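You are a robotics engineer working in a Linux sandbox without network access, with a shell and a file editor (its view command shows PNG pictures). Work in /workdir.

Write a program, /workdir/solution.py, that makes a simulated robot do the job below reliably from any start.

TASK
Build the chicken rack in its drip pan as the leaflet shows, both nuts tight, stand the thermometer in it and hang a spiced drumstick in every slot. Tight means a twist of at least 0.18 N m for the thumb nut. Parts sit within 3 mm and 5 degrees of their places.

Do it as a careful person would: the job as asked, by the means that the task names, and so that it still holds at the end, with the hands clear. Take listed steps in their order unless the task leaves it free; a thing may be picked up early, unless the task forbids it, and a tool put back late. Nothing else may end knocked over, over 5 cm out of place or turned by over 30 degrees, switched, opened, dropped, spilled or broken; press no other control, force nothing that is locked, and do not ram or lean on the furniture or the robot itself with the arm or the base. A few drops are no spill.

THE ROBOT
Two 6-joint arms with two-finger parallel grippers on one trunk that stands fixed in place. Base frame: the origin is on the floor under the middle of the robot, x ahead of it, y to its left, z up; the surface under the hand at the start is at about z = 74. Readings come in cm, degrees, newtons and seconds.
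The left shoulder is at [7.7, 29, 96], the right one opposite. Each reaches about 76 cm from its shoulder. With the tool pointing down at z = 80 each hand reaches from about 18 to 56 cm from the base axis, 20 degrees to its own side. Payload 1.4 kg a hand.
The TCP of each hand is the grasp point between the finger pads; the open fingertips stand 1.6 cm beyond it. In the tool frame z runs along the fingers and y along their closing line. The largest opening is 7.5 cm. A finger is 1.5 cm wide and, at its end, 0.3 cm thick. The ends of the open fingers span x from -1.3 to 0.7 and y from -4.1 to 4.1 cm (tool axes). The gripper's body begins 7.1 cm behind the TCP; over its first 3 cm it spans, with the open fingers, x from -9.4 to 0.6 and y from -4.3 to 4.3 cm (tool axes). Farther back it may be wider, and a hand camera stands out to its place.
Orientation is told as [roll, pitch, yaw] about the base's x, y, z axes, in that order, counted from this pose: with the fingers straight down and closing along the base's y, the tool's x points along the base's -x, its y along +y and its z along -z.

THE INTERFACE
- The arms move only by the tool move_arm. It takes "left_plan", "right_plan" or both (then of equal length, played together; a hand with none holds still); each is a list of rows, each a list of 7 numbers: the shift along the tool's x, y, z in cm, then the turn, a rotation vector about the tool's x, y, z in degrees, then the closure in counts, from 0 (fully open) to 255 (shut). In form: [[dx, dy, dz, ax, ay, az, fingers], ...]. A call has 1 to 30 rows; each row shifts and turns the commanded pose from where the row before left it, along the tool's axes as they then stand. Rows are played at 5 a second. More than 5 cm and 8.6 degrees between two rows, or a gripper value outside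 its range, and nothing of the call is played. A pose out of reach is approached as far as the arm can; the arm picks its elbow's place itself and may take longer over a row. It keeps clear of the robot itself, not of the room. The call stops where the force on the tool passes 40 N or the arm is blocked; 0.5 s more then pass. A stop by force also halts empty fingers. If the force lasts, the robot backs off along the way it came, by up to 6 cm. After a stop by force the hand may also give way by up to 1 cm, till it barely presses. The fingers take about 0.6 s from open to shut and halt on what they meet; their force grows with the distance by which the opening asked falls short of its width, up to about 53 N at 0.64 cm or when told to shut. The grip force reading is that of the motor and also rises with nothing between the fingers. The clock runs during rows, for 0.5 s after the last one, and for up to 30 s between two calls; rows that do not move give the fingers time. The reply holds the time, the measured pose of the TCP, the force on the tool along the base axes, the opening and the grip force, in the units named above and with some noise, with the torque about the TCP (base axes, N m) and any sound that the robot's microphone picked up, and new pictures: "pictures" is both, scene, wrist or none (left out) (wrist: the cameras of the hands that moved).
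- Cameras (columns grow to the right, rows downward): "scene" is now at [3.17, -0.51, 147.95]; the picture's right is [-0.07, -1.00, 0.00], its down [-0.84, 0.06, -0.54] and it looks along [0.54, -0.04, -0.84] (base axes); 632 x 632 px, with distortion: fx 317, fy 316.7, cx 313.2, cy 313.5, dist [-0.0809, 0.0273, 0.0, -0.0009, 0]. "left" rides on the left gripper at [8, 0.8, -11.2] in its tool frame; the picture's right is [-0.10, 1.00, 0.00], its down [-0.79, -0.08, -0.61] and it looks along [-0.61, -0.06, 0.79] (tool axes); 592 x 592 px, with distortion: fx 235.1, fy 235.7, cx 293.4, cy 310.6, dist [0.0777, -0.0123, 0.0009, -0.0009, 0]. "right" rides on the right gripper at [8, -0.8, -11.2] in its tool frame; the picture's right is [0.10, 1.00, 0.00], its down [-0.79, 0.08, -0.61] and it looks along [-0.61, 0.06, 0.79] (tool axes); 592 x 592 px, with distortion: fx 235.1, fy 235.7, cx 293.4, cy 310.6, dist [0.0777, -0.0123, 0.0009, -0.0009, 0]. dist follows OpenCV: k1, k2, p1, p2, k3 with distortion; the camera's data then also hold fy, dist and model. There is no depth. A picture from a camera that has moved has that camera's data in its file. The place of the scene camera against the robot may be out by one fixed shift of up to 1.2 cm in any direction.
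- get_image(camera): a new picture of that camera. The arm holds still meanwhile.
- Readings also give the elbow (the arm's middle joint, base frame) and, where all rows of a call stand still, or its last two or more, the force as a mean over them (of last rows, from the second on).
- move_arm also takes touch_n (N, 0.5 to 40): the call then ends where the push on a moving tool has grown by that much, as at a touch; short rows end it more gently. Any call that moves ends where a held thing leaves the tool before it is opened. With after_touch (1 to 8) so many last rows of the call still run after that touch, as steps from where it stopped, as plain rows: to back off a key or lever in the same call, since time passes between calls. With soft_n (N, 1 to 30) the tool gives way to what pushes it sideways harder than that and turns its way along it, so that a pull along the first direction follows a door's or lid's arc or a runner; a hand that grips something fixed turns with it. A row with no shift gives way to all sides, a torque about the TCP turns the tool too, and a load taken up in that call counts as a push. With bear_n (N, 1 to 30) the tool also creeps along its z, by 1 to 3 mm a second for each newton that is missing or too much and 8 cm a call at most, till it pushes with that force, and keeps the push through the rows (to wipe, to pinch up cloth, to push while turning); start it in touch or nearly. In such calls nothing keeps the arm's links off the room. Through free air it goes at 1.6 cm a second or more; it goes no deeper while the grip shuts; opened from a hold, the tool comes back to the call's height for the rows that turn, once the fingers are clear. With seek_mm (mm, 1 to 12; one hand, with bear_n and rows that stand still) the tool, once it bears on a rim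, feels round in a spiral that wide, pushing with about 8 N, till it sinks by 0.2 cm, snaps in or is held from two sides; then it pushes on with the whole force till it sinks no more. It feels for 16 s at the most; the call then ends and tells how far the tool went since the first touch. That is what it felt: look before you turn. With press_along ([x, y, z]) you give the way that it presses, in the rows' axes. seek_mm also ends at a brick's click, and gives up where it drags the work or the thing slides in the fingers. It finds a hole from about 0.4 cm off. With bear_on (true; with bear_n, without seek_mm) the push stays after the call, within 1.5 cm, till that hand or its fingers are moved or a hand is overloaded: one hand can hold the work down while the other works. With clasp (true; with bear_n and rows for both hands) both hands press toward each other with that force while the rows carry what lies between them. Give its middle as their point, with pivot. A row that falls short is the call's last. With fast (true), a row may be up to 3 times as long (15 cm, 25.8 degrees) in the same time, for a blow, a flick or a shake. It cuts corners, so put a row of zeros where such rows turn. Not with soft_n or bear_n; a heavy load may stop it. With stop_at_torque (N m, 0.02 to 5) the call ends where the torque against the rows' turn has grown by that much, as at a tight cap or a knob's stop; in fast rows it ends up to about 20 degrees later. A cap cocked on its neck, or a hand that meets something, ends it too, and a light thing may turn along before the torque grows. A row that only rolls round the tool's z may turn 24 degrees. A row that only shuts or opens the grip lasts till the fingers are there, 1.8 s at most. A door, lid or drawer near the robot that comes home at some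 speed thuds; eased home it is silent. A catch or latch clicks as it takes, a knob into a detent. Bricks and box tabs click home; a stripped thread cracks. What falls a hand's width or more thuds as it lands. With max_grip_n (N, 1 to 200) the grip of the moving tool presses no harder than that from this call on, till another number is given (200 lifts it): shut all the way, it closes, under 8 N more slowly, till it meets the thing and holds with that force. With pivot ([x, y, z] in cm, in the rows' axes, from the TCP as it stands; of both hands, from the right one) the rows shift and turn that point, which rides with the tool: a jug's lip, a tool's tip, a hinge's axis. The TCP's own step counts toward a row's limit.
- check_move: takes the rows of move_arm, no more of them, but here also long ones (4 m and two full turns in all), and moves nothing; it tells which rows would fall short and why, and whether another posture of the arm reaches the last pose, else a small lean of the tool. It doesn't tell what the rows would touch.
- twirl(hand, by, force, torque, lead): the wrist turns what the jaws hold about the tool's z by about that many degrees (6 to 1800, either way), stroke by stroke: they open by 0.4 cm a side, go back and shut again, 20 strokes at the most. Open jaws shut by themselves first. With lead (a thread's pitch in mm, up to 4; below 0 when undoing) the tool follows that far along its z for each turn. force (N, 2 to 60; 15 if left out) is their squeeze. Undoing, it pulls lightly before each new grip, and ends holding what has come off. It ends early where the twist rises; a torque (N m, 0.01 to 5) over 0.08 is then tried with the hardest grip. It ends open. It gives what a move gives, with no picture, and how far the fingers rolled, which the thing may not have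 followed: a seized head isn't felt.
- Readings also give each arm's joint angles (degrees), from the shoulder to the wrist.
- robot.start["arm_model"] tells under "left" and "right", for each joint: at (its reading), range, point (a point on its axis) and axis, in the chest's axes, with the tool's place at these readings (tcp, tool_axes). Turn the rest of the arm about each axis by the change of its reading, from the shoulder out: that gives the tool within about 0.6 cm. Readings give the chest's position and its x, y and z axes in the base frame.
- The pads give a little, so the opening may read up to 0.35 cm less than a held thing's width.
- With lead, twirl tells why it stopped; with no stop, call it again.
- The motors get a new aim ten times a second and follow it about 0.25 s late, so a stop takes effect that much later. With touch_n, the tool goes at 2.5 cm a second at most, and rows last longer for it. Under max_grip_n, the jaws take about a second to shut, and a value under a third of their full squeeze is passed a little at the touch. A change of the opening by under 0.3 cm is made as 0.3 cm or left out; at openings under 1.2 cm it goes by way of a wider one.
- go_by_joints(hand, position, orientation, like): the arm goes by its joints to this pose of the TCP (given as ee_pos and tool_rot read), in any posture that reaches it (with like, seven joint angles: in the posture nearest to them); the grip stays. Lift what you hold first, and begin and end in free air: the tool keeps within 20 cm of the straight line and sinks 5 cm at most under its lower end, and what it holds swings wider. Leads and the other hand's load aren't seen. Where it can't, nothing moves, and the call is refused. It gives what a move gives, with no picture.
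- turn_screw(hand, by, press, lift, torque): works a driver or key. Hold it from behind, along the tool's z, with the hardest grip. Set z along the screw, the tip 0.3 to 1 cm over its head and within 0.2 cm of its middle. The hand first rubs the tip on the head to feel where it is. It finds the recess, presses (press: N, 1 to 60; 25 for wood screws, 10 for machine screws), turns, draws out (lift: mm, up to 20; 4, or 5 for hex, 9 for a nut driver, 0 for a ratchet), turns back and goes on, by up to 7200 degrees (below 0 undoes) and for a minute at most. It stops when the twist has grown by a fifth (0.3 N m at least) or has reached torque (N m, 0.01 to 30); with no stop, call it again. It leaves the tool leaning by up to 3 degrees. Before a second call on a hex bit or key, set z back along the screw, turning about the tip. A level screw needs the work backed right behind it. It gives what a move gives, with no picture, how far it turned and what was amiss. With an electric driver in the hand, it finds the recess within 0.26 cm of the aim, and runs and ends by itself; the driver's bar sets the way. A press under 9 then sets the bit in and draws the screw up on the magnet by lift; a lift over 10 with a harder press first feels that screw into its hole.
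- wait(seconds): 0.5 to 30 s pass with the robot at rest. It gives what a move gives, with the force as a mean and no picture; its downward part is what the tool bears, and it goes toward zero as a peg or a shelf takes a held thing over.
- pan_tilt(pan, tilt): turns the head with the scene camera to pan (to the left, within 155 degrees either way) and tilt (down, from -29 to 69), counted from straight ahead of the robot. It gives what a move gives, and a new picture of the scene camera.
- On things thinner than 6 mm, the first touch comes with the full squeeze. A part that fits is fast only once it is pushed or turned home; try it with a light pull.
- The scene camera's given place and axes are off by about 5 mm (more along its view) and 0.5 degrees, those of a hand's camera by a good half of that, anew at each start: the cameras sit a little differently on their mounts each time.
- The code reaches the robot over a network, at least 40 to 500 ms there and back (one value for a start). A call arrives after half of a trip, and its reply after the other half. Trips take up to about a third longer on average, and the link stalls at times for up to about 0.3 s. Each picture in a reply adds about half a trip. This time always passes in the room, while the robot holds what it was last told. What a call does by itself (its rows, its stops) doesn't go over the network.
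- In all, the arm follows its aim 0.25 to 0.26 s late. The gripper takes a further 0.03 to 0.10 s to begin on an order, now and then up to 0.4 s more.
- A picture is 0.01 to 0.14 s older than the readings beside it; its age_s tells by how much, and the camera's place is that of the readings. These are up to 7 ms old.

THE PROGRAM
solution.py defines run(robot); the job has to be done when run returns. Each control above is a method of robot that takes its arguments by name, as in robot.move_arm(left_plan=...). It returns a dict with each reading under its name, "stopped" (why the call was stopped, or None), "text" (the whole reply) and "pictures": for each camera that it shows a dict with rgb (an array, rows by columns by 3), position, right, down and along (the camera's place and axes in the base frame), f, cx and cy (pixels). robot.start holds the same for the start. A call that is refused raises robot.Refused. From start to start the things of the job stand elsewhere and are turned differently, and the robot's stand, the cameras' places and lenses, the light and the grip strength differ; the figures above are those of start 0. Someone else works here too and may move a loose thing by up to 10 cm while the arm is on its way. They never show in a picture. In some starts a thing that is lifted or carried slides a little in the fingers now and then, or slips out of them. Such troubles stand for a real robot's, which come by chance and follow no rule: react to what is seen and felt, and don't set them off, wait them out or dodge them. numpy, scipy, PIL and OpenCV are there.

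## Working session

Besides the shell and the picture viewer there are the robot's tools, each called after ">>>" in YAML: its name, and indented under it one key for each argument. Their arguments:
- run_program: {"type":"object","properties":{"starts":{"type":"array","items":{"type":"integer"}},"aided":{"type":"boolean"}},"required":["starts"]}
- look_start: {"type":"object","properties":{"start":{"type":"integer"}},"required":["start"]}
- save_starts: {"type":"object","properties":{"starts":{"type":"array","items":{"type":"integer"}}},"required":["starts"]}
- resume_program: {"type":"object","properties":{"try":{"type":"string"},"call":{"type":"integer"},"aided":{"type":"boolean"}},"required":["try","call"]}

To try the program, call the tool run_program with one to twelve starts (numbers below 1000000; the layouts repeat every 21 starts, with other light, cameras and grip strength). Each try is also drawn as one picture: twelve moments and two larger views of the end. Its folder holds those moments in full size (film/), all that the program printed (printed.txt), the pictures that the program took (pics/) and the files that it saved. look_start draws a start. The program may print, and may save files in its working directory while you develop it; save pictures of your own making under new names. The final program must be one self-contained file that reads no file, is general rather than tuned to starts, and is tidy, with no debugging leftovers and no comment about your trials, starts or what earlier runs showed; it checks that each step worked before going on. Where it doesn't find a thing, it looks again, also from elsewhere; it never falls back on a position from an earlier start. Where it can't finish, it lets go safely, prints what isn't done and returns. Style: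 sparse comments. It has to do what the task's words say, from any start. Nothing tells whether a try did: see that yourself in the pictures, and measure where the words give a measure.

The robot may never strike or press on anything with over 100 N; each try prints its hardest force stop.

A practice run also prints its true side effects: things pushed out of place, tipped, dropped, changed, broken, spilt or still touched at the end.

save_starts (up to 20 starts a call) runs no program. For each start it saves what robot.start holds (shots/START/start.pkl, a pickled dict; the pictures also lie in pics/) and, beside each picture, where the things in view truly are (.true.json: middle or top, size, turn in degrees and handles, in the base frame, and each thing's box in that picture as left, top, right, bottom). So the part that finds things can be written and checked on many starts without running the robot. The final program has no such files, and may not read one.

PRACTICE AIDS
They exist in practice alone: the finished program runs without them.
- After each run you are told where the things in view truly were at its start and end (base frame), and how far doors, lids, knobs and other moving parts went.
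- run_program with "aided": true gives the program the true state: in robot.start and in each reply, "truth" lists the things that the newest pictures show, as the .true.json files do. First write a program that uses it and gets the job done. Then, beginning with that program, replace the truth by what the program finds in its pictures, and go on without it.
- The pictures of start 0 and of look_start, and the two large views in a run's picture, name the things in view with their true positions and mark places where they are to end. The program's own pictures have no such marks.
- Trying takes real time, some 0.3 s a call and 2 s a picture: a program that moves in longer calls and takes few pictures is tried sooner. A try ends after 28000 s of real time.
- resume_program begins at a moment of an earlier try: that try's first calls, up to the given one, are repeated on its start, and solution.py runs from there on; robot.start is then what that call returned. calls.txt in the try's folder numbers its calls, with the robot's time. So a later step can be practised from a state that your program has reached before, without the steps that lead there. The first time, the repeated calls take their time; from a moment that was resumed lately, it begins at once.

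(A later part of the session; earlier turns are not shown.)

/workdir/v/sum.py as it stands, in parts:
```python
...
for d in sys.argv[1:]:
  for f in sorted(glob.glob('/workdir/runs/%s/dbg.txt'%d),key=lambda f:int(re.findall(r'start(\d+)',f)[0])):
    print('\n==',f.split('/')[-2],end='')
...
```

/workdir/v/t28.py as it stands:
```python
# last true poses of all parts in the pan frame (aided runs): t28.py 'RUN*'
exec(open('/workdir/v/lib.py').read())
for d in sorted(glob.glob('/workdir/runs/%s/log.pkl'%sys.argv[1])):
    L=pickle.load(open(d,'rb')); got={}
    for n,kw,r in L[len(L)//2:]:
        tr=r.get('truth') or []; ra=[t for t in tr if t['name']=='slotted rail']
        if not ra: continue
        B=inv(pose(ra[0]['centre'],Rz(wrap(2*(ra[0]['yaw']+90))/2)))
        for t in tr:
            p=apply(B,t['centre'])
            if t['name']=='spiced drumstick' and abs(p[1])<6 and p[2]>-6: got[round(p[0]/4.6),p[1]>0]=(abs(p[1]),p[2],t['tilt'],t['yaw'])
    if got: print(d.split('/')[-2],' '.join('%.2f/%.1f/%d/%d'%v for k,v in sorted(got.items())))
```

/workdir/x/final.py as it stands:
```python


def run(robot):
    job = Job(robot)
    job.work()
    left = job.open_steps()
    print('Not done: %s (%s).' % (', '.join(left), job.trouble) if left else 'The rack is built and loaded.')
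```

>>> run_program:
  starts: [105,106,107,108,109,110,111,114,115,116,119,125]
  aided: true

```text
start 105: the program ran to its end; ended at 2153 s after 1104 calls; force stops 0; side effects: none; picture: runs/037_start105/film.png
truly, at the start (base frame, cm): drip pan middle [49.7, -4.8, 75.0], turned -92.0 degrees; rack upright middle [36.8, -39.0, 82.2], turned -87.0 degrees; rack upright middle [45.5, -37.5, 82.2], turned -61.0 degrees; cross brace middle [44.8, 44.5, 74.6], turned -93.0 degrees; slotted rail middle [59.7, 33.6, 75.0], turned -98.0 degrees; oven thermometer middle [34.4, -49.8, 75.8], turned 75.0 degrees; spiced drumstick middle [36.7, 16.1, 76.5], turned 178.0 degrees; spiced drumstick middle [43.7, 15.8, 76.5], turned 178.0 degrees; spiced drumstick middle [50.7, 15.6, 76.5], turned 178.0 degrees; spiced drumstick middle [57.7, 15.3, 76.5], turned 178.0 degrees; spiced drumstick middle [64.6, 15.0, 76.5], turned 178.0 degrees; spiced drumstick middle [35.9, -22.5, 76.5], turned -2.0 degrees; spiced drumstick middle [42.9, -22.7, 76.5], turned -2.0 degrees; spiced drumstick middle [49.9, -23.0, 76.5], turned -2.0 degrees; spiced drumstick middle [56.8, -23.3, 76.5], turned -2.0 degrees; spiced drumstick middle [63.8, -23.6, 76.5], turned -2.0 degrees
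truly, at the end (base frame, cm): drip pan middle [43.8, -3.3, 75.0], turned -93.0 degrees; rack upright middle [30.5, -2.8, 82.6], turned -93.0 degrees; rack upright middle [57.2, -3.9, 82.6], turned -93.0 degrees; cross brace middle [43.9, -3.4, 76.2], turned 88.0 degrees; slotted rail middle [43.8, -3.3, 90.2], turned -92.0 degrees; oven thermometer middle [43.9, -3.2, 88.3], turned 165.0 degrees; spiced drumstick middle [53.2, -0.5, 85.0], turned 22.0 degrees; spiced drumstick middle [48.7, -0.3, 85.0], turned 17.0 degrees; spiced drumstick middle [43.9, -0.1, 85.0], turned 9.0 degrees; spiced drumstick middle [39.5, 0.1, 85.0], turned 8.0 degrees; spiced drumstick middle [34.8, 0.3, 85.0], turned 10.0 degrees; spiced drumstick middle [43.8, -6.5, 85.0], turned 165.0 degrees; spiced drumstick middle [48.4, -6.8, 85.0], turned 153.0 degrees; spiced drumstick middle [53.0, -7.0, 85.0], turned 141.0 degrees; spiced drumstick middle [39.2, -6.4, 85.0], turned 166.0 degrees; spiced drumstick middle [34.5, -6.1, 85.0], turned 153.0 degrees
open: 0

start 106: the program ran to its end; ended at 2139 s after 960 calls; force stops 0; side effects: none; picture: runs/037_start106/film.png
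truly, at the start (base frame, cm): drip pan middle [52.9, -3.8, 75.0], turned -91.0 degrees; rack upright middle [38.3, -43.2, 82.2], turned -84.0 degrees; rack upright middle [44.0, -41.0, 82.2], turned -90.0 degrees; cross brace middle [54.1, 44.0, 74.6], turned -76.0 degrees; slotted rail middle [46.7, 32.2, 75.0], turned -94.0 degrees; oven thermometer middle [51.7, -47.4, 75.8], turned 64.0 degrees; spiced drumstick middle [37.5, 14.5, 76.5], turned -178.0 degrees; spiced drumstick middle [44.5, 14.8, 76.5], turned -178.0 degrees; spiced drumstick middle [51.5, 15.1, 76.5], turned -178.0 degrees; spiced drumstick middle [58.4, 15.4, 76.5], turned -178.0 degrees; spiced drumstick middle [65.4, 15.7, 76.5], turned -178.0 degrees; spiced drumstick middle [36.9, -25.7, 76.5], turned 4.0 degrees; spiced drumstick middle [43.9, -25.2, 76.5], turned 4.0 degrees; spiced drumstick middle [50.8, -24.8, 76.5], turned 4.0 degrees; spiced drumstick middle [57.8, -24.3, 76.5], turned 4.0 degrees; spiced drumstick middle [64.8, -23.8, 76.5], turned 4.0 degrees
truly, at the end (base frame, cm): drip pan middle [44.1, -4.4, 75.0], turned -91.0 degrees; rack upright middle [30.7, -4.4, 82.6], turned 89.0 degrees; rack upright middle [57.4, -4.5, 82.6], turned -91.0 degrees; cross brace middle [44.1, -4.5, 76.2], turned -90.0 degrees; slotted rail middle [44.0, -4.4, 90.2], turned -90.0 degrees; oven thermometer middle [44.1, -4.5, 88.3], turned 117.0 degrees; spiced drumstick middle [53.1, -1.2, 85.0], turned 24.0 degrees; spiced drumstick middle [43.9, -1.1, 85.0], turned 12.0 degrees; spiced drumstick middle [48.8, -1.3, 85.0], turned 21.0 degrees; spiced drumstick middle [39.3, -1.2, 85.0], turned -25.0 degrees; spiced drumstick middle [34.8, -1.1, 85.0], turned 13.0 degrees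; spiced drumstick middle [53.4, -7.8, 85.0], turned 145.0 degrees; spiced drumstick middle [48.8, -7.7, 85.0], turned 158.0 degrees; spiced drumstick middle [43.9, -7.8, 85.0], turned 167.0 degrees; spiced drumstick middle [39.3, -7.6, 85.0], turned -168.0 degrees; spiced drumstick middle [34.8, -7.7, 85.0], turned 144.0 degrees
open: 0

start 107: the program ran to its end; ended at 1668 s after 948 calls; force stops 0; side effects: none; picture: runs/037_start107/film.png
truly, at the start (base frame, cm): drip pan middle [38.6, -5.4, 75.0], turned -92.0 degrees; rack upright middle [27.5, -38.2, 82.2], turned -77.0 degrees; rack upright middle [36.4, -46.1, 82.2], turned -78.0 degrees; cross brace middle [34.5, 45.5, 74.6], turned 106.0 degrees; slotted rail middle [39.2, 32.8, 75.0], turned -89.0 degrees; oven thermometer middle [44.4, -35.5, 75.8], turned 157.0 degrees; spiced drumstick middle [24.1, 17.1, 76.5], turned 178.0 degrees; spiced drumstick middle [31.1, 16.9, 76.5], turned 178.0 degrees; spiced drumstick middle [38.1, 16.7, 76.5], turned 178.0 degrees; spiced drumstick middle [45.1, 16.5, 76.5], turned 178.0 degrees; spiced drumstick middle [52.1, 16.2, 76.5], turned 178.0 degrees; spiced drumstick middle [26.5, -22.7, 76.5], turned 0.0 degrees; spiced drumstick middle [33.5, -22.7, 76.5], turned 0.0 degrees; spiced drumstick middle [40.5, -22.7, 76.5], turned 0.0 degrees; spiced drumstick middle [47.5, -22.7, 76.5], turned 0.0 degrees; spiced drumstick middle [54.5, -22.7, 76.5], turned 0.0 degrees
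truly, at the end (base frame, cm): drip pan middle [38.6, -5.5, 75.0], turned -92.0 degrees; rack upright middle [25.2, -5.2, 82.6], turned -92.0 degrees; rack upright middle [52.0, -5.9, 82.6], turned -92.0 degrees; cross brace middle [38.6, -5.6, 76.2], turned 88.0 degrees; slotted rail middle [38.5, -5.5, 90.2], turned -91.0 degrees; oven thermometer middle [38.6, -5.5, 88.3], turned 171.0 degrees; spiced drumstick middle [29.3, -2.0, 85.0], turned -38.0 degrees; spiced drumstick middle [34.1, -2.3, 85.0], turned -28.0 degrees; spiced drumstick middle [38.7, -2.4, 85.0], turned -1.0 degrees; spiced drumstick middle [48.0, -2.6, 85.0], turned 16.0 degrees; spiced drumstick middle [43.2, -2.4, 85.0], turned 11.0 degrees; spiced drumstick middle [38.5, -8.8, 85.0], turned 179.0 degrees; spiced drumstick middle [43.2, -9.0, 85.0], turned 179.0 degrees; spiced drumstick middle [47.8, -9.0, 85.0], turned 158.0 degrees; spiced drumstick middle [29.2, -8.5, 85.0], turned -170.0 degrees; spiced drumstick middle [33.8, -8.6, 85.0], turned -171.0 degrees
open: 0

start 108: the program ran to its end; ended at 1970 s after 965 calls; force stops 0; side effects: none; picture: runs/037_start108/film.png
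truly, at the start (base frame, cm): drip pan middle [44.9, -10.4, 75.0], turned 87.0 degrees; rack upright middle [33.7, -47.5, 82.2], turned -79.0 degrees; rack upright middle [40.3, -46.7, 82.2], turned -92.0 degrees; cross brace middle [49.4, 39.4, 74.6], turned -87.0 degrees; slotted rail middle [43.9, 29.3, 75.0], turned -93.0 degrees; oven thermometer middle [27.2, -47.7, 75.8], turned 6.0 degrees; spiced drumstick middle [32.9, 14.6, 76.5], turned 176.0 degrees; spiced drumstick middle [39.9, 14.1, 76.5], turned 176.0 degrees; spiced drumstick middle [46.9, 13.7, 76.5], turned 176.0 degrees; spiced drumstick middle [53.9, 13.2, 76.5], turned 176.0 degrees; spiced drumstick middle [60.9, 12.8, 76.5], turned 176.0 degrees; spiced drumstick middle [31.8, -28.9, 76.5], turned -5.0 degrees; spiced drumstick middle [38.7, -29.5, 76.5], turned -5.0 degrees; spiced drumstick middle [45.7, -30.2, 76.5], turned -5.0 degrees; spiced drumstick middle [52.7, -30.8, 76.5], turned -5.0 degrees; spiced drumstick middle [59.6, -31.4, 76.5], turned -5.0 degrees
truly, at the end (base frame, cm): drip pan middle [44.9, -10.5, 75.0], turned 87.0 degrees; rack upright middle [58.2, -11.2, 82.6], turned -93.0 degrees; rack upright middle [31.5, -9.9, 82.6], turned 87.0 degrees; cross brace middle [44.9, -10.5, 76.2], turned -93.0 degrees; slotted rail middle [44.8, -10.5, 90.2], turned -93.0 degrees; oven thermometer middle [44.8, -10.5, 88.3], turned 54.0 degrees; spiced drumstick middle [40.5, -7.0, 85.0], turned -26.0 degrees; spiced drumstick middle [49.6, -7.6, 85.0], turned 22.0 degrees; spiced drumstick middle [44.9, -7.4, 85.0], turned 45.0 degrees; spiced drumstick middle [54.2, -7.7, 85.0], turned 24.0 degrees; spiced drumstick middle [35.7, -7.0, 85.0], turned -3.0 degrees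; spiced drumstick middle [49.3, -13.9, 85.0], turned 141.0 degrees; spiced drumstick middle [54.0, -14.4, 85.0], turned 142.0 degrees; spiced drumstick middle [44.6, -13.9, 85.0], turned 177.0 degrees; spiced drumstick middle [40.1, -13.4, 85.0], turned 178.0 degrees; spiced drumstick middle [35.3, -13.3, 85.0], turned -171.0 degrees
open: 0

start 109: the program ran to its end; ended at 1929 s after 1002 calls; force stops 0; side effects: none; picture: runs/037_start109/film.png
truly, at the start (base frame, cm): drip pan middle [36.1, -5.2, 75.0], turned -80.0 degrees; rack upright middle [22.7, -44.5, 82.2], turned -84.0 degrees; rack upright middle [30.7, -46.0, 82.2], turned -102.0 degrees; cross brace middle [34.9, 41.1, 74.6], turned -91.0 degrees; slotted rail middle [37.6, 29.2, 75.0], turned -87.0 degrees; oven thermometer middle [55.2, -49.7, 75.8], turned -49.0 degrees; spiced drumstick middle [20.0, 14.9, 76.5], turned 179.0 degrees; spiced drumstick middle [27.0, 14.8, 76.5], turned 179.0 degrees; spiced drumstick middle [34.0, 14.6, 76.5], turned 179.0 degrees; spiced drumstick middle [41.0, 14.5, 76.5], turned 179.0 degrees; spiced drumstick middle [48.0, 14.4, 76.5], turned 179.0 degrees; spiced drumstick middle [22.4, -25.7, 76.5], turned -2.0 degrees; spiced drumstick middle [29.4, -25.9, 76.5], turned -2.0 degrees; spiced drumstick middle [36.4, -26.2, 76.5], turned -2.0 degrees; spiced drumstick middle [43.4, -26.5, 76.5], turned -2.0 degrees; spiced drumstick middle [50.4, -26.7, 76.5], turned -2.0 degrees
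truly, at the end (base frame, cm): drip pan middle [36.1, -5.2, 75.0], turned -80.0 degrees; rack upright middle [23.0, -7.5, 82.6], turned -80.0 degrees; rack upright middle [49.3, -2.9, 82.6], turned -80.0 degrees; cross brace middle [36.1, -5.2, 76.2], turned -80.0 degrees; slotted rail middle [36.1, -5.2, 90.2], turned -80.0 degrees; oven thermometer middle [36.1, -5.2, 88.3], turned 63.0 degrees; spiced drumstick middle [26.4, -3.7, 85.0], turned -73.0 degrees; spiced drumstick middle [31.0, -2.8, 85.0], turned -14.0 degrees; spiced drumstick middle [35.5, -2.1, 85.0], turned -2.0 degrees; spiced drumstick middle [44.5, -0.3, 85.0], turned 10.0 degrees; spiced drumstick middle [40.0, -1.3, 85.0], turned 22.0 degrees; spiced drumstick middle [27.7, -9.9, 85.0], turned -170.0 degrees; spiced drumstick middle [41.1, -7.7, 85.0], turned -170.0 degrees; spiced drumstick middle [45.9, -6.7, 85.0], turned 154.0 degrees; spiced drumstick middle [36.7, -8.6, 85.0], turned 179.0 degrees; spiced drumstick middle [32.2, -9.2, 85.0], turned -169.0 degrees
open: 0

start 110: the program ran to its end; ended at 1681 s after 930 calls; force stops 0; side effects: none; picture: runs/037_start110/film.png
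truly, at the start (base frame, cm): drip pan middle [52.7, -2.4, 75.0], turned -90.0 degrees; rack upright middle [36.1, -40.2, 82.2], turned -79.0 degrees; rack upright middle [51.5, -38.9, 82.2], turned -113.0 degrees; cross brace middle [52.6, 44.3, 74.6], turned -104.0 degrees; slotted rail middle [49.0, 32.7, 75.0], turned -89.0 degrees; oven thermometer middle [69.1, -44.7, 75.8], turned 134.0 degrees; spiced drumstick middle [36.9, 16.6, 76.5], turned -177.0 degrees; spiced drumstick middle [43.8, 16.9, 76.5], turned -177.0 degrees; spiced drumstick middle [50.8, 17.2, 76.5], turned -177.0 degrees; spiced drumstick middle [57.8, 17.5, 76.5], turned -177.0 degrees; spiced drumstick middle [64.8, 17.8, 76.5], turned -177.0 degrees; spiced drumstick middle [35.5, -24.9, 76.5], turned 3.0 degrees; spiced drumstick middle [42.4, -24.6, 76.5], turned 3.0 degrees; spiced drumstick middle [49.4, -24.2, 76.5], turned 3.0 degrees; spiced drumstick middle [56.4, -23.9, 76.5], turned 3.0 degrees; spiced drumstick middle [63.4, -23.5, 76.5], turned 3.0 degrees
truly, at the end (base frame, cm): drip pan middle [44.7, -3.4, 75.0], turned -89.0 degrees; rack upright middle [31.4, -3.6, 82.6], turned -89.0 degrees; rack upright middle [58.0, -3.2, 82.6], turned -89.0 degrees; cross brace middle [44.7, -3.4, 76.2], turned -89.0 degrees; slotted rail middle [44.7, -3.4, 90.2], turned -89.0 degrees; oven thermometer middle [44.7, -3.4, 88.3], turned -153.0 degrees; spiced drumstick middle [40.1, -0.1, 85.0], turned 86.0 degrees; spiced drumstick middle [44.5, -0.1, 85.0], turned 13.0 degrees; spiced drumstick middle [54.0, -0.1, 85.0], turned 25.0 degrees; spiced drumstick middle [49.4, -0.2, 85.0], turned 19.0 degrees; spiced drumstick middle [35.3, -0.5, 85.0], turned 12.0 degrees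; spiced drumstick middle [49.3, -6.5, 85.0], turned 157.0 degrees; spiced drumstick middle [54.0, -6.6, 85.0], turned 145.0 degrees; spiced drumstick middle [44.8, -6.6, 85.0], turned -179.0 degrees; spiced drumstick middle [40.1, -6.7, 85.0], turned 169.0 degrees; spiced drumstick middle [35.4, -6.8, 85.0], turned -179.0 degrees
open: 0

start 111: the program ran to its end; ended at 1724 s after 930 calls; force stops 0; side effects: none; picture: runs/037_start111/film.png
truly, at the start (base frame, cm): drip pan middle [43.4, -1.6, 75.0], turned -82.0 degrees; rack upright middle [33.7, -42.7, 82.2], turned -86.0 degrees; rack upright middle [41.5, -38.2, 82.2], turned -68.0 degrees; cross brace middle [50.2, 43.3, 74.6], turned 97.0 degrees; slotted rail middle [44.9, 33.7, 75.0], turned -86.0 degrees; oven thermometer middle [57.1, -52.3, 75.8], turned -41.0 degrees; spiced drumstick middle [31.2, 17.6, 76.5], turned -179.0 degrees; spiced drumstick middle [38.1, 17.6, 76.5], turned -179.0 degrees; spiced drumstick middle [45.1, 17.7, 76.5], turned -179.0 degrees; spiced drumstick middle [52.1, 17.8, 76.5], turned -179.0 degrees; spiced drumstick middle [59.1, 17.9, 76.5], turned -179.0 degrees; spiced drumstick middle [31.8, -22.0, 76.5], turned 1.0 degrees; spiced drumstick middle [38.8, -21.9, 76.5], turned 1.0 degrees; spiced drumstick middle [45.8, -21.7, 76.5], turned 1.0 degrees; spiced drumstick middle [52.8, -21.6, 76.5], turned 1.0 degrees; spiced drumstick middle [59.8, -21.4, 76.5], turned 1.0 degrees
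truly, at the end (base frame, cm): drip pan middle [43.4, -1.6, 75.0], turned -82.0 degrees; rack upright middle [30.1, -3.4, 82.6], turned 97.0 degrees; rack upright middle [56.6, 0.2, 82.6], turned -82.0 degrees; cross brace middle [43.4, -1.7, 76.2], turned 98.0 degrees; slotted rail middle [43.3, -1.6, 90.2], turned -82.0 degrees; oven thermometer middle [43.4, -1.6, 88.3], turned 122.0 degrees; spiced drumstick middle [42.9, 1.6, 85.0], turned 19.0 degrees; spiced drumstick middle [47.6, 2.2, 85.0], turned 20.0 degrees; spiced drumstick middle [52.0, 2.9, 85.0], turned 32.0 degrees; spiced drumstick middle [38.5, 1.0, 85.0], turned 8.0 degrees; spiced drumstick middle [33.7, 0.6, 85.0], turned -19.0 degrees; spiced drumstick middle [43.7, -4.8, 85.0], turned -172.0 degrees; spiced drumstick middle [48.2, -4.1, 85.0], turned 152.0 degrees; spiced drumstick middle [52.8, -3.7, 85.0], turned 127.0 degrees; spiced drumstick middle [39.3, -5.4, 85.0], turned 164.0 degrees; spiced drumstick middle [34.5, -6.1, 85.0], turned -172.0 degrees
open: 0

start 114: the program ran to its end; ended at 2458 s after 1198 calls; force stops 0; side effects: none; picture: runs/037_start114/film.png
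truly, at the start (base frame, cm): drip pan middle [54.0, -5.2, 75.0], turned -91.0 degrees; rack upright middle [43.6, -42.5, 82.2], turned -102.0 degrees; rack upright middle [51.6, -43.8, 82.2], turned -66.0 degrees; cross brace middle [55.3, 40.6, 74.6], turned 83.0 degrees; slotted rail middle [56.1, 29.7, 75.0], turned -85.0 degrees; oven thermometer middle [76.5, -47.3, 75.8], turned 105.0 degrees; spiced drumstick middle [41.5, 14.6, 76.5], turned 180.0 degrees; spiced drumstick middle [48.5, 14.6, 76.5], turned 180.0 degrees; spiced drumstick middle [55.5, 14.6, 76.5], turned 180.0 degrees; spiced drumstick middle [62.5, 14.5, 76.5], turned 180.0 degrees; spiced drumstick middle [69.5, 14.5, 76.5], turned 180.0 degrees; spiced drumstick middle [40.3, -25.1, 76.5], turned -1.0 degrees; spiced drumstick middle [47.3, -25.3, 76.5], turned -1.0 degrees; spiced drumstick middle [54.3, -25.4, 76.5], turned -1.0 degrees; spiced drumstick middle [61.3, -25.6, 76.5], turned -1.0 degrees; spiced drumstick middle [68.3, -25.7, 76.5], turned -1.0 degrees
truly, at the end (base frame, cm): drip pan middle [45.9, -5.1, 75.0], turned -91.0 degrees; rack upright middle [59.2, -5.2, 82.6], turned -91.0 degrees; rack upright middle [32.5, -5.0, 82.6], turned -91.0 degrees; cross brace middle [45.9, -5.1, 76.2], turned 89.0 degrees; slotted rail middle [45.9, -5.1, 90.2], turned -90.0 degrees; oven thermometer middle [45.8, -5.1, 88.3], turned -149.0 degrees; spiced drumstick middle [50.6, -1.6, 85.0], turned 23.0 degrees; spiced drumstick middle [55.1, -1.8, 85.0], turned 24.0 degrees; spiced drumstick middle [45.9, -1.9, 85.0], turned -15.0 degrees; spiced drumstick middle [41.2, -1.9, 85.0], turned -26.0 degrees; spiced drumstick middle [36.7, -1.8, 85.0], turned 9.0 degrees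; spiced drumstick middle [50.4, -8.5, 85.0], turned 142.0 degrees; spiced drumstick middle [45.7, -8.4, 85.0], turned 143.0 degrees; spiced drumstick middle [55.1, -8.3, 85.0], turned 119.0 degrees; spiced drumstick middle [41.2, -8.3, 85.0], turned 179.0 degrees; spiced drumstick middle [36.7, -8.3, 85.0], turned 156.0 degrees
open: 0

start 115: the program ran to its end; ended at 1908 s after 1041 calls; force stops 0; side effects: none; picture: runs/037_start115/film.png
truly, at the start (base frame, cm): drip pan middle [56.2, -2.6, 75.0], turned -86.0 degrees; rack upright middle [43.1, -46.0, 82.2], turned -79.0 degrees; rack upright middle [57.2, -46.1, 82.2], turned -81.0 degrees; cross brace middle [51.0, 46.0, 74.6], turned -98.0 degrees; slotted rail middle [54.0, 35.0, 75.0], turned -94.0 degrees; oven thermometer middle [75.2, -35.5, 75.8], turned 24.0 degrees; spiced drumstick middle [42.1, 18.8, 76.5], turned 178.0 degrees; spiced drumstick middle [49.1, 18.6, 76.5], turned 178.0 degrees; spiced drumstick middle [56.1, 18.4, 76.5], turned 178.0 degrees; spiced drumstick middle [63.1, 18.2, 76.5], turned 178.0 degrees; spiced drumstick middle [70.1, 18.1, 76.5], turned 178.0 degrees; spiced drumstick middle [40.9, -22.0, 76.5], turned 0.0 degrees; spiced drumstick middle [47.9, -22.0, 76.5], turned 0.0 degrees; spiced drumstick middle [54.9, -22.0, 76.5], turned 0.0 degrees; spiced drumstick middle [61.9, -22.0, 76.5], turned 0.0 degrees; spiced drumstick middle [68.9, -22.0, 76.5], turned 0.0 degrees
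truly, at the end (base frame, cm): drip pan middle [46.1, -1.9, 75.0], turned -87.0 degrees; rack upright middle [59.4, -1.2, 82.6], turned -87.0 degrees; rack upright middle [32.7, -2.6, 82.6], turned 93.0 degrees; cross brace middle [46.1, -1.9, 76.2], turned -87.0 degrees; slotted rail middle [46.0, -1.9, 90.2], turned -87.0 degrees; oven thermometer middle [46.0, -1.8, 88.3], turned 135.0 degrees; spiced drumstick middle [55.0, 1.8, 85.0], turned 27.0 degrees; spiced drumstick middle [50.3, 1.6, 85.0], turned 26.0 degrees; spiced drumstick middle [45.8, 1.3, 85.0], turned 15.0 degrees; spiced drumstick middle [41.2, 1.3, 85.0], turned 123.0 degrees; spiced drumstick middle [36.6, 1.0, 85.0], turned 15.0 degrees; spiced drumstick middle [46.3, -5.1, 85.0], turned -178.0 degrees; spiced drumstick middle [55.5, -4.8, 85.0], turned 123.0 degrees; spiced drumstick middle [50.8, -4.8, 85.0], turned 147.0 degrees; spiced drumstick middle [41.7, -5.2, 85.0], turned 170.0 degrees; spiced drumstick middle [36.9, -5.7, 85.0], turned 159.0 degrees
open: 0

start 116: the program ran to its end; ended at 1928 s after 1091 calls; force stops 0; side effects: none; picture: runs/037_start116/film.png
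truly, at the start (base frame, cm): drip pan middle [46.7, -2.4, 75.0], turned -91.0 degrees; rack upright middle [32.1, -36.5, 82.2], turned -68.0 degrees; rack upright middle [42.8, -38.5, 82.2], turned -83.0 degrees; cross brace middle [40.6, 44.3, 74.6], turned -93.0 degrees; slotted rail middle [43.8, 33.8, 75.0], turned -86.0 degrees; spiced drumstick middle [32.6, 18.1, 76.5], turned 176.0 degrees; spiced drumstick middle [39.6, 17.7, 76.5], turned 176.0 degrees; spiced drumstick middle [46.6, 17.2, 76.5], turned 176.0 degrees; spiced drumstick middle [53.6, 16.8, 76.5], turned 176.0 degrees; spiced drumstick middle [60.5, 16.4, 76.5], turned 176.0 degrees; spiced drumstick middle [32.8, -22.7, 76.5], turned 6.0 degrees; spiced drumstick middle [39.8, -22.0, 76.5], turned 6.0 degrees; spiced drumstick middle [46.7, -21.2, 76.5], turned 6.0 degrees; spiced drumstick middle [53.7, -20.4, 76.5], turned 6.0 degrees; spiced drumstick middle [60.6, -19.6, 76.5], turned 6.0 degrees; thumb nut middle [41.4, -48.1, 74.9], turned -54.0 degrees
truly, at the end (base frame, cm): drip pan middle [46.8, -2.4, 75.0], turned -91.0 degrees; rack upright middle [33.4, -2.3, 82.6], turned -91.0 degrees; rack upright middle [60.1, -2.5, 82.6], turned -91.0 degrees; cross brace middle [46.7, -2.4, 76.2], turned -90.0 degrees; slotted rail middle [46.7, -2.4, 90.2], turned -90.0 degrees; oven thermometer middle [46.7, -2.3, 88.3], turned 98.0 degrees; spiced drumstick middle [46.9, 0.8, 85.0], turned 12.0 degrees; spiced drumstick middle [51.4, 0.8, 85.0], turned 24.0 degrees; spiced drumstick middle [56.0, 0.8, 85.0], turned 18.0 degrees; spiced drumstick middle [42.2, 0.9, 85.0], turned 12.0 degrees; spiced drumstick middle [37.7, 0.8, 85.0], turned 56.0 degrees; spiced drumstick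 middle [55.8, -5.8, 85.0], turned 119.0 degrees; spiced drumstick middle [51.4, -5.7, 85.0], turned 144.0 degrees; spiced drumstick middle [46.6, -5.6, 85.0], turned 155.0 degrees; spiced drumstick middle [42.1, -5.6, 85.0], turned 168.0 degrees; spiced drumstick middle [37.7, -5.5, 85.0], turned -165.0 degrees
open: 0

start 119: the program ran to its end; ended at 1765 s after 928 calls; force stops 0; side effects: none; picture: runs/037_start119/film.png
truly, at the start (base frame, cm): drip pan middle [42.6, -1.2, 75.0], turned -90.0 degrees; rack upright middle [26.2, -37.5, 82.2], turned -87.0 degrees; rack upright middle [33.8, -37.6, 82.2], turned -103.0 degrees; cross brace middle [37.4, 45.6, 74.6], turned 87.0 degrees; slotted rail middle [38.1, 34.2, 75.0], turned -103.0 degrees; oven thermometer middle [56.3, -34.0, 75.8], turned 77.0 degrees; spiced drumstick middle [26.6, 17.3, 76.5], turned 180.0 degrees; spiced drumstick middle [33.6, 17.3, 76.5], turned 180.0 degrees; spiced drumstick middle [40.6, 17.2, 76.5], turned 180.0 degrees; spiced drumstick middle [47.6, 17.2, 76.5], turned 180.0 degrees; spiced drumstick middle [54.6, 17.2, 76.5], turned 180.0 degrees; spiced drumstick middle [27.8, -23.4, 76.5], turned 5.0 degrees; spiced drumstick middle [34.7, -22.7, 76.5], turned 5.0 degrees; spiced drumstick middle [41.7, -22.1, 76.5], turned 5.0 degrees; spiced drumstick middle [48.7, -21.4, 76.5], turned 5.0 degrees; spiced drumstick middle [55.7, -20.8, 76.5], turned 5.0 degrees
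truly, at the end (base frame, cm): drip pan middle [42.6, -1.2, 75.0], turned -90.0 degrees; rack upright middle [56.0, -1.2, 82.6], turned -90.0 degrees; rack upright middle [29.3, -1.2, 82.6], turned -90.0 degrees; cross brace middle [42.6, -1.3, 76.2], turned 90.0 degrees; slotted rail middle [42.6, -1.2, 90.2], turned -90.0 degrees; oven thermometer middle [42.7, -1.1, 88.3], turned 135.0 degrees; spiced drumstick middle [33.4, 2.0, 85.0], turned 67.0 degrees; spiced drumstick middle [38.0, 2.0, 85.0], turned -24.0 degrees; spiced drumstick middle [42.8, 2.0, 85.0], turned 12.0 degrees; spiced drumstick middle [47.4, 2.0, 85.0], turned 19.0 degrees; spiced drumstick middle [51.8, 2.0, 85.0], turned 34.0 degrees; spiced drumstick middle [47.1, -4.6, 85.0], turned 108.0 degrees; spiced drumstick middle [52.0, -4.3, 85.0], turned 145.0 degrees; spiced drumstick middle [42.6, -4.4, 85.0], turned 169.0 degrees; spiced drumstick middle [37.9, -4.3, 85.0], turned -180.0 degrees; spiced drumstick middle [33.5, -4.3, 85.0], turned -180.0 degrees
open: 0

start 125: the program ran to its end; ended at 1851 s after 1000 calls; force stops 0; side effects: none; picture: runs/037_start125/film.png
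truly, at the start (base frame, cm): drip pan middle [52.6, -5.0, 75.0], turned -90.0 degrees; rack upright middle [38.6, -38.5, 82.2], turned -90.0 degrees; rack upright middle [47.4, -43.7, 82.2], turned -78.0 degrees; cross brace middle [50.2, 42.5, 74.6], turned 88.0 degrees; slotted rail middle [52.0, 30.6, 75.0], turned 92.0 degrees; oven thermometer middle [53.5, -37.3, 75.8], turned -5.0 degrees; spiced drumstick middle [37.4, 16.4, 76.5], turned 176.0 degrees; spiced drumstick middle [44.4, 16.0, 76.5], turned 176.0 degrees; spiced drumstick middle [51.4, 15.6, 76.5], turned 176.0 degrees; spiced drumstick middle [58.4, 15.1, 76.5], turned 176.0 degrees; spiced drumstick middle [65.4, 14.7, 76.5], turned 176.0 degrees; spiced drumstick middle [35.8, -23.1, 76.5], turned 2.0 degrees; spiced drumstick middle [42.8, -22.9, 76.5], turned 2.0 degrees; spiced drumstick middle [49.8, -22.6, 76.5], turned 2.0 degrees; spiced drumstick middle [56.8, -22.4, 76.5], turned 2.0 degrees; spiced drumstick middle [63.8, -22.1, 76.5], turned 2.0 degrees
truly, at the end (base frame, cm): drip pan middle [44.2, -3.6, 75.0], turned -91.0 degrees; rack upright middle [30.9, -3.5, 82.6], turned 89.0 degrees; rack upright middle [57.5, -3.7, 82.6], turned -91.0 degrees; cross brace middle [44.2, -3.6, 76.2], turned 90.0 degrees; slotted rail middle [44.2, -3.6, 90.2], turned 90.0 degrees; oven thermometer middle [44.2, -3.5, 88.3], turned 114.0 degrees; spiced drumstick middle [53.4, -0.3, 85.0], turned 24.0 degrees; spiced drumstick middle [48.9, -0.4, 85.0], turned 20.0 degrees; spiced drumstick middle [44.3, -0.4, 85.0], turned 12.0 degrees; spiced drumstick middle [39.7, -0.4, 85.0], turned -25.0 degrees; spiced drumstick middle [34.8, -0.1, 85.0], turned 12.0 degrees; spiced drumstick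 middle [53.4, -6.8, 85.0], turned 144.0 degrees; spiced drumstick middle [48.8, -7.0, 85.0], turned 157.0 degrees; spiced drumstick middle [44.3, -6.7, 85.0], turned 167.0 degrees; spiced drumstick middle [39.7, -6.8, 85.0], turned -166.0 degrees; spiced drumstick middle [34.8, -7.0, 85.0], turned 155.0 degrees
open: 0
```

```bash
cd /workdir; v/py v/t28.py '037*' | sed 's#/-5.2/0/[-0-9]*##g' | cut -c1-200; grep -c pushed runs/037_*/dbg.txt | tr '\n' ' '; grep -c forced runs/037_*/dbg.txt | cut -d: -f2 | tr '\n' ' '; echo; grep "TROUBLE" runs/037_*/dbg.txt | sed 's#runs/037_start##; s#/dbg.txt##' | cut -c1-190
```

```text
037_start105 3.12 3.28 3.26 3.25 3.20 3.20 3.34 3.17 3.38 3.13
037_start106 3.30 3.30 3.20 3.20 3.40 3.30 3.30 3.10 3.40 3.20
037_start107 3.16 3.34 3.18 3.12 3.30 3.10 3.42 3.18 3.34 3.07
037_start108 3.29 3.02 3.14 3.27 3.41 3.10 3.16 3.15 3.41 3.29
037_start109 3.17 3.16 3.26 3.25 3.45 3.16 3.33 3.16 3.18 3.37
037_start110 3.24 3.06 3.22 3.38 3.20 3.30 3.18 3.12 3.36 3.14
037_start111 3.23 3.51 3.21 3.24 3.22 3.22 3.16 3.16 3.40 3.25
037_start114 3.20 3.30 3.20 3.20 3.30 3.20 3.40 3.50 3.20 3.30
037_start115 3.32 3.39 3.07 3.45 3.21 3.21 3.15 3.27 3.39 3.22
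037_start116 3.10 3.20 3.20 3.30 3.20 3.20 3.30 3.20 3.40 3.20
037_start119 3.10 3.20 3.10 3.20 3.20 3.20 3.40 3.20 3.10 3.20
037_start125 3.40 3.50 3.20 3.20 3.10 3.20 3.40 3.20 3.20 3.30
runs/037_start105/dbg.txt:3 runs/037_start106/dbg.txt:3 runs/037_start107/dbg.txt:6 runs/037_start108/dbg.txt:3 runs/037_start109/dbg.txt:4 runs/037_start110/dbg.txt:5 runs/037_start111/dbg.txt:2 runs/037_start114/dbg.txt:5 runs/037_start115/dbg.txt:0 runs/037_start116/dbg.txt:4 runs/037_start119/dbg.txt:5 runs/037_start125/dbg.txt:4 3 3 5 3 4 5 1 6 0 4 5 5 
105: 124 TROUBLE stopped in row 13 (left hand): the held thing left the tool; the commanded pose is now the measured one ['fit_brace2386', 'bring2158', 'travel1548', 'follow1539', 'play1493'
105: 167 TROUBLE the brace is not where it was ['fit_brace2386', 'bring2141', 'take2060', 'confirm1771']
105: 205 TROUBLE the brace is not where it was ['fit_brace2386', 'bring2141', 'take2057', 'confirm1771']
105: 240 TROUBLE the brace is not where it was ['fit_brace2386', 'bring2141', 'take2057', 'confirm1771']
105: 389 TROUBLE the nut is not where it was ['fit_nut2472', 'bring2141', 'take2055', 'confirm1771']
108: 905 TROUBLE the drumstick did not go into its slot ['hang_drumstick2672', 'slide_in2617']
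109: 366 TROUBLE the right arm fell short ['fit_nut2472', 'bring2146', 'shift1564', 'glide1559', 'follow1539', 'play1495']
109: 722 TROUBLE the drumstick is not where it was ['hang_drumstick2672', 'slide_in2599', 'bring2141', 'take2055', 'confirm1771']
114: 572 TROUBLE the block is not where it was ['fit_thermometer2585', 'bring2141', 'take2055', 'confirm1771']
114: 679 TROUBLE the block is not where it was ['put_back2005', 'bring2141', 'take2055', 'confirm1771']
```

```bash
cd /workdir && ls && cat fin.sh mk.sh && wc src/*
```

```text
ed.py
fin.sh
mk.sh
old
pics
runs
shots
solution.py
src
start0
v
x
#!/bin/bash
# builds the tidy solution.py
cd /workdir; cat src/[a-z]_*.py x/final.py | grep -v '# DEV$' > solution.py; python -c "import ast;ast.parse(open('/workdir/solution.py').read())"; grep -n 'say(' solution.py; wc -l solution.py
#!/bin/bash
# mk.sh [extra files]: builds solution.py from src/[a-z]_*.py plus optional experiment files
cd /workdir; cat src/[a-z]_*.py "$@" > solution.py; python -c "import ast;ast.parse(open('/workdir/solution.py').read())"
    96    302   2105 src/a_geom.py
   148    919   6715 src/b_shape.py
   176   1013   6340 src/c_parts.py
   117    863   5188 src/d_arm.py
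   115    842   6235 src/e_vision.py
   482   2820  22913 src/f_world.py
   183   1278  10453 src/g_find.py
   298   1987  15730 src/h_motion.py
   120    993   6666 src/i_grasp.py
   186   1049   9169 src/j_look.py
   279   1485  13626 src/k_carry.py
   552   3221  28006 src/l_job.py
  2752  16772 133146 total
```

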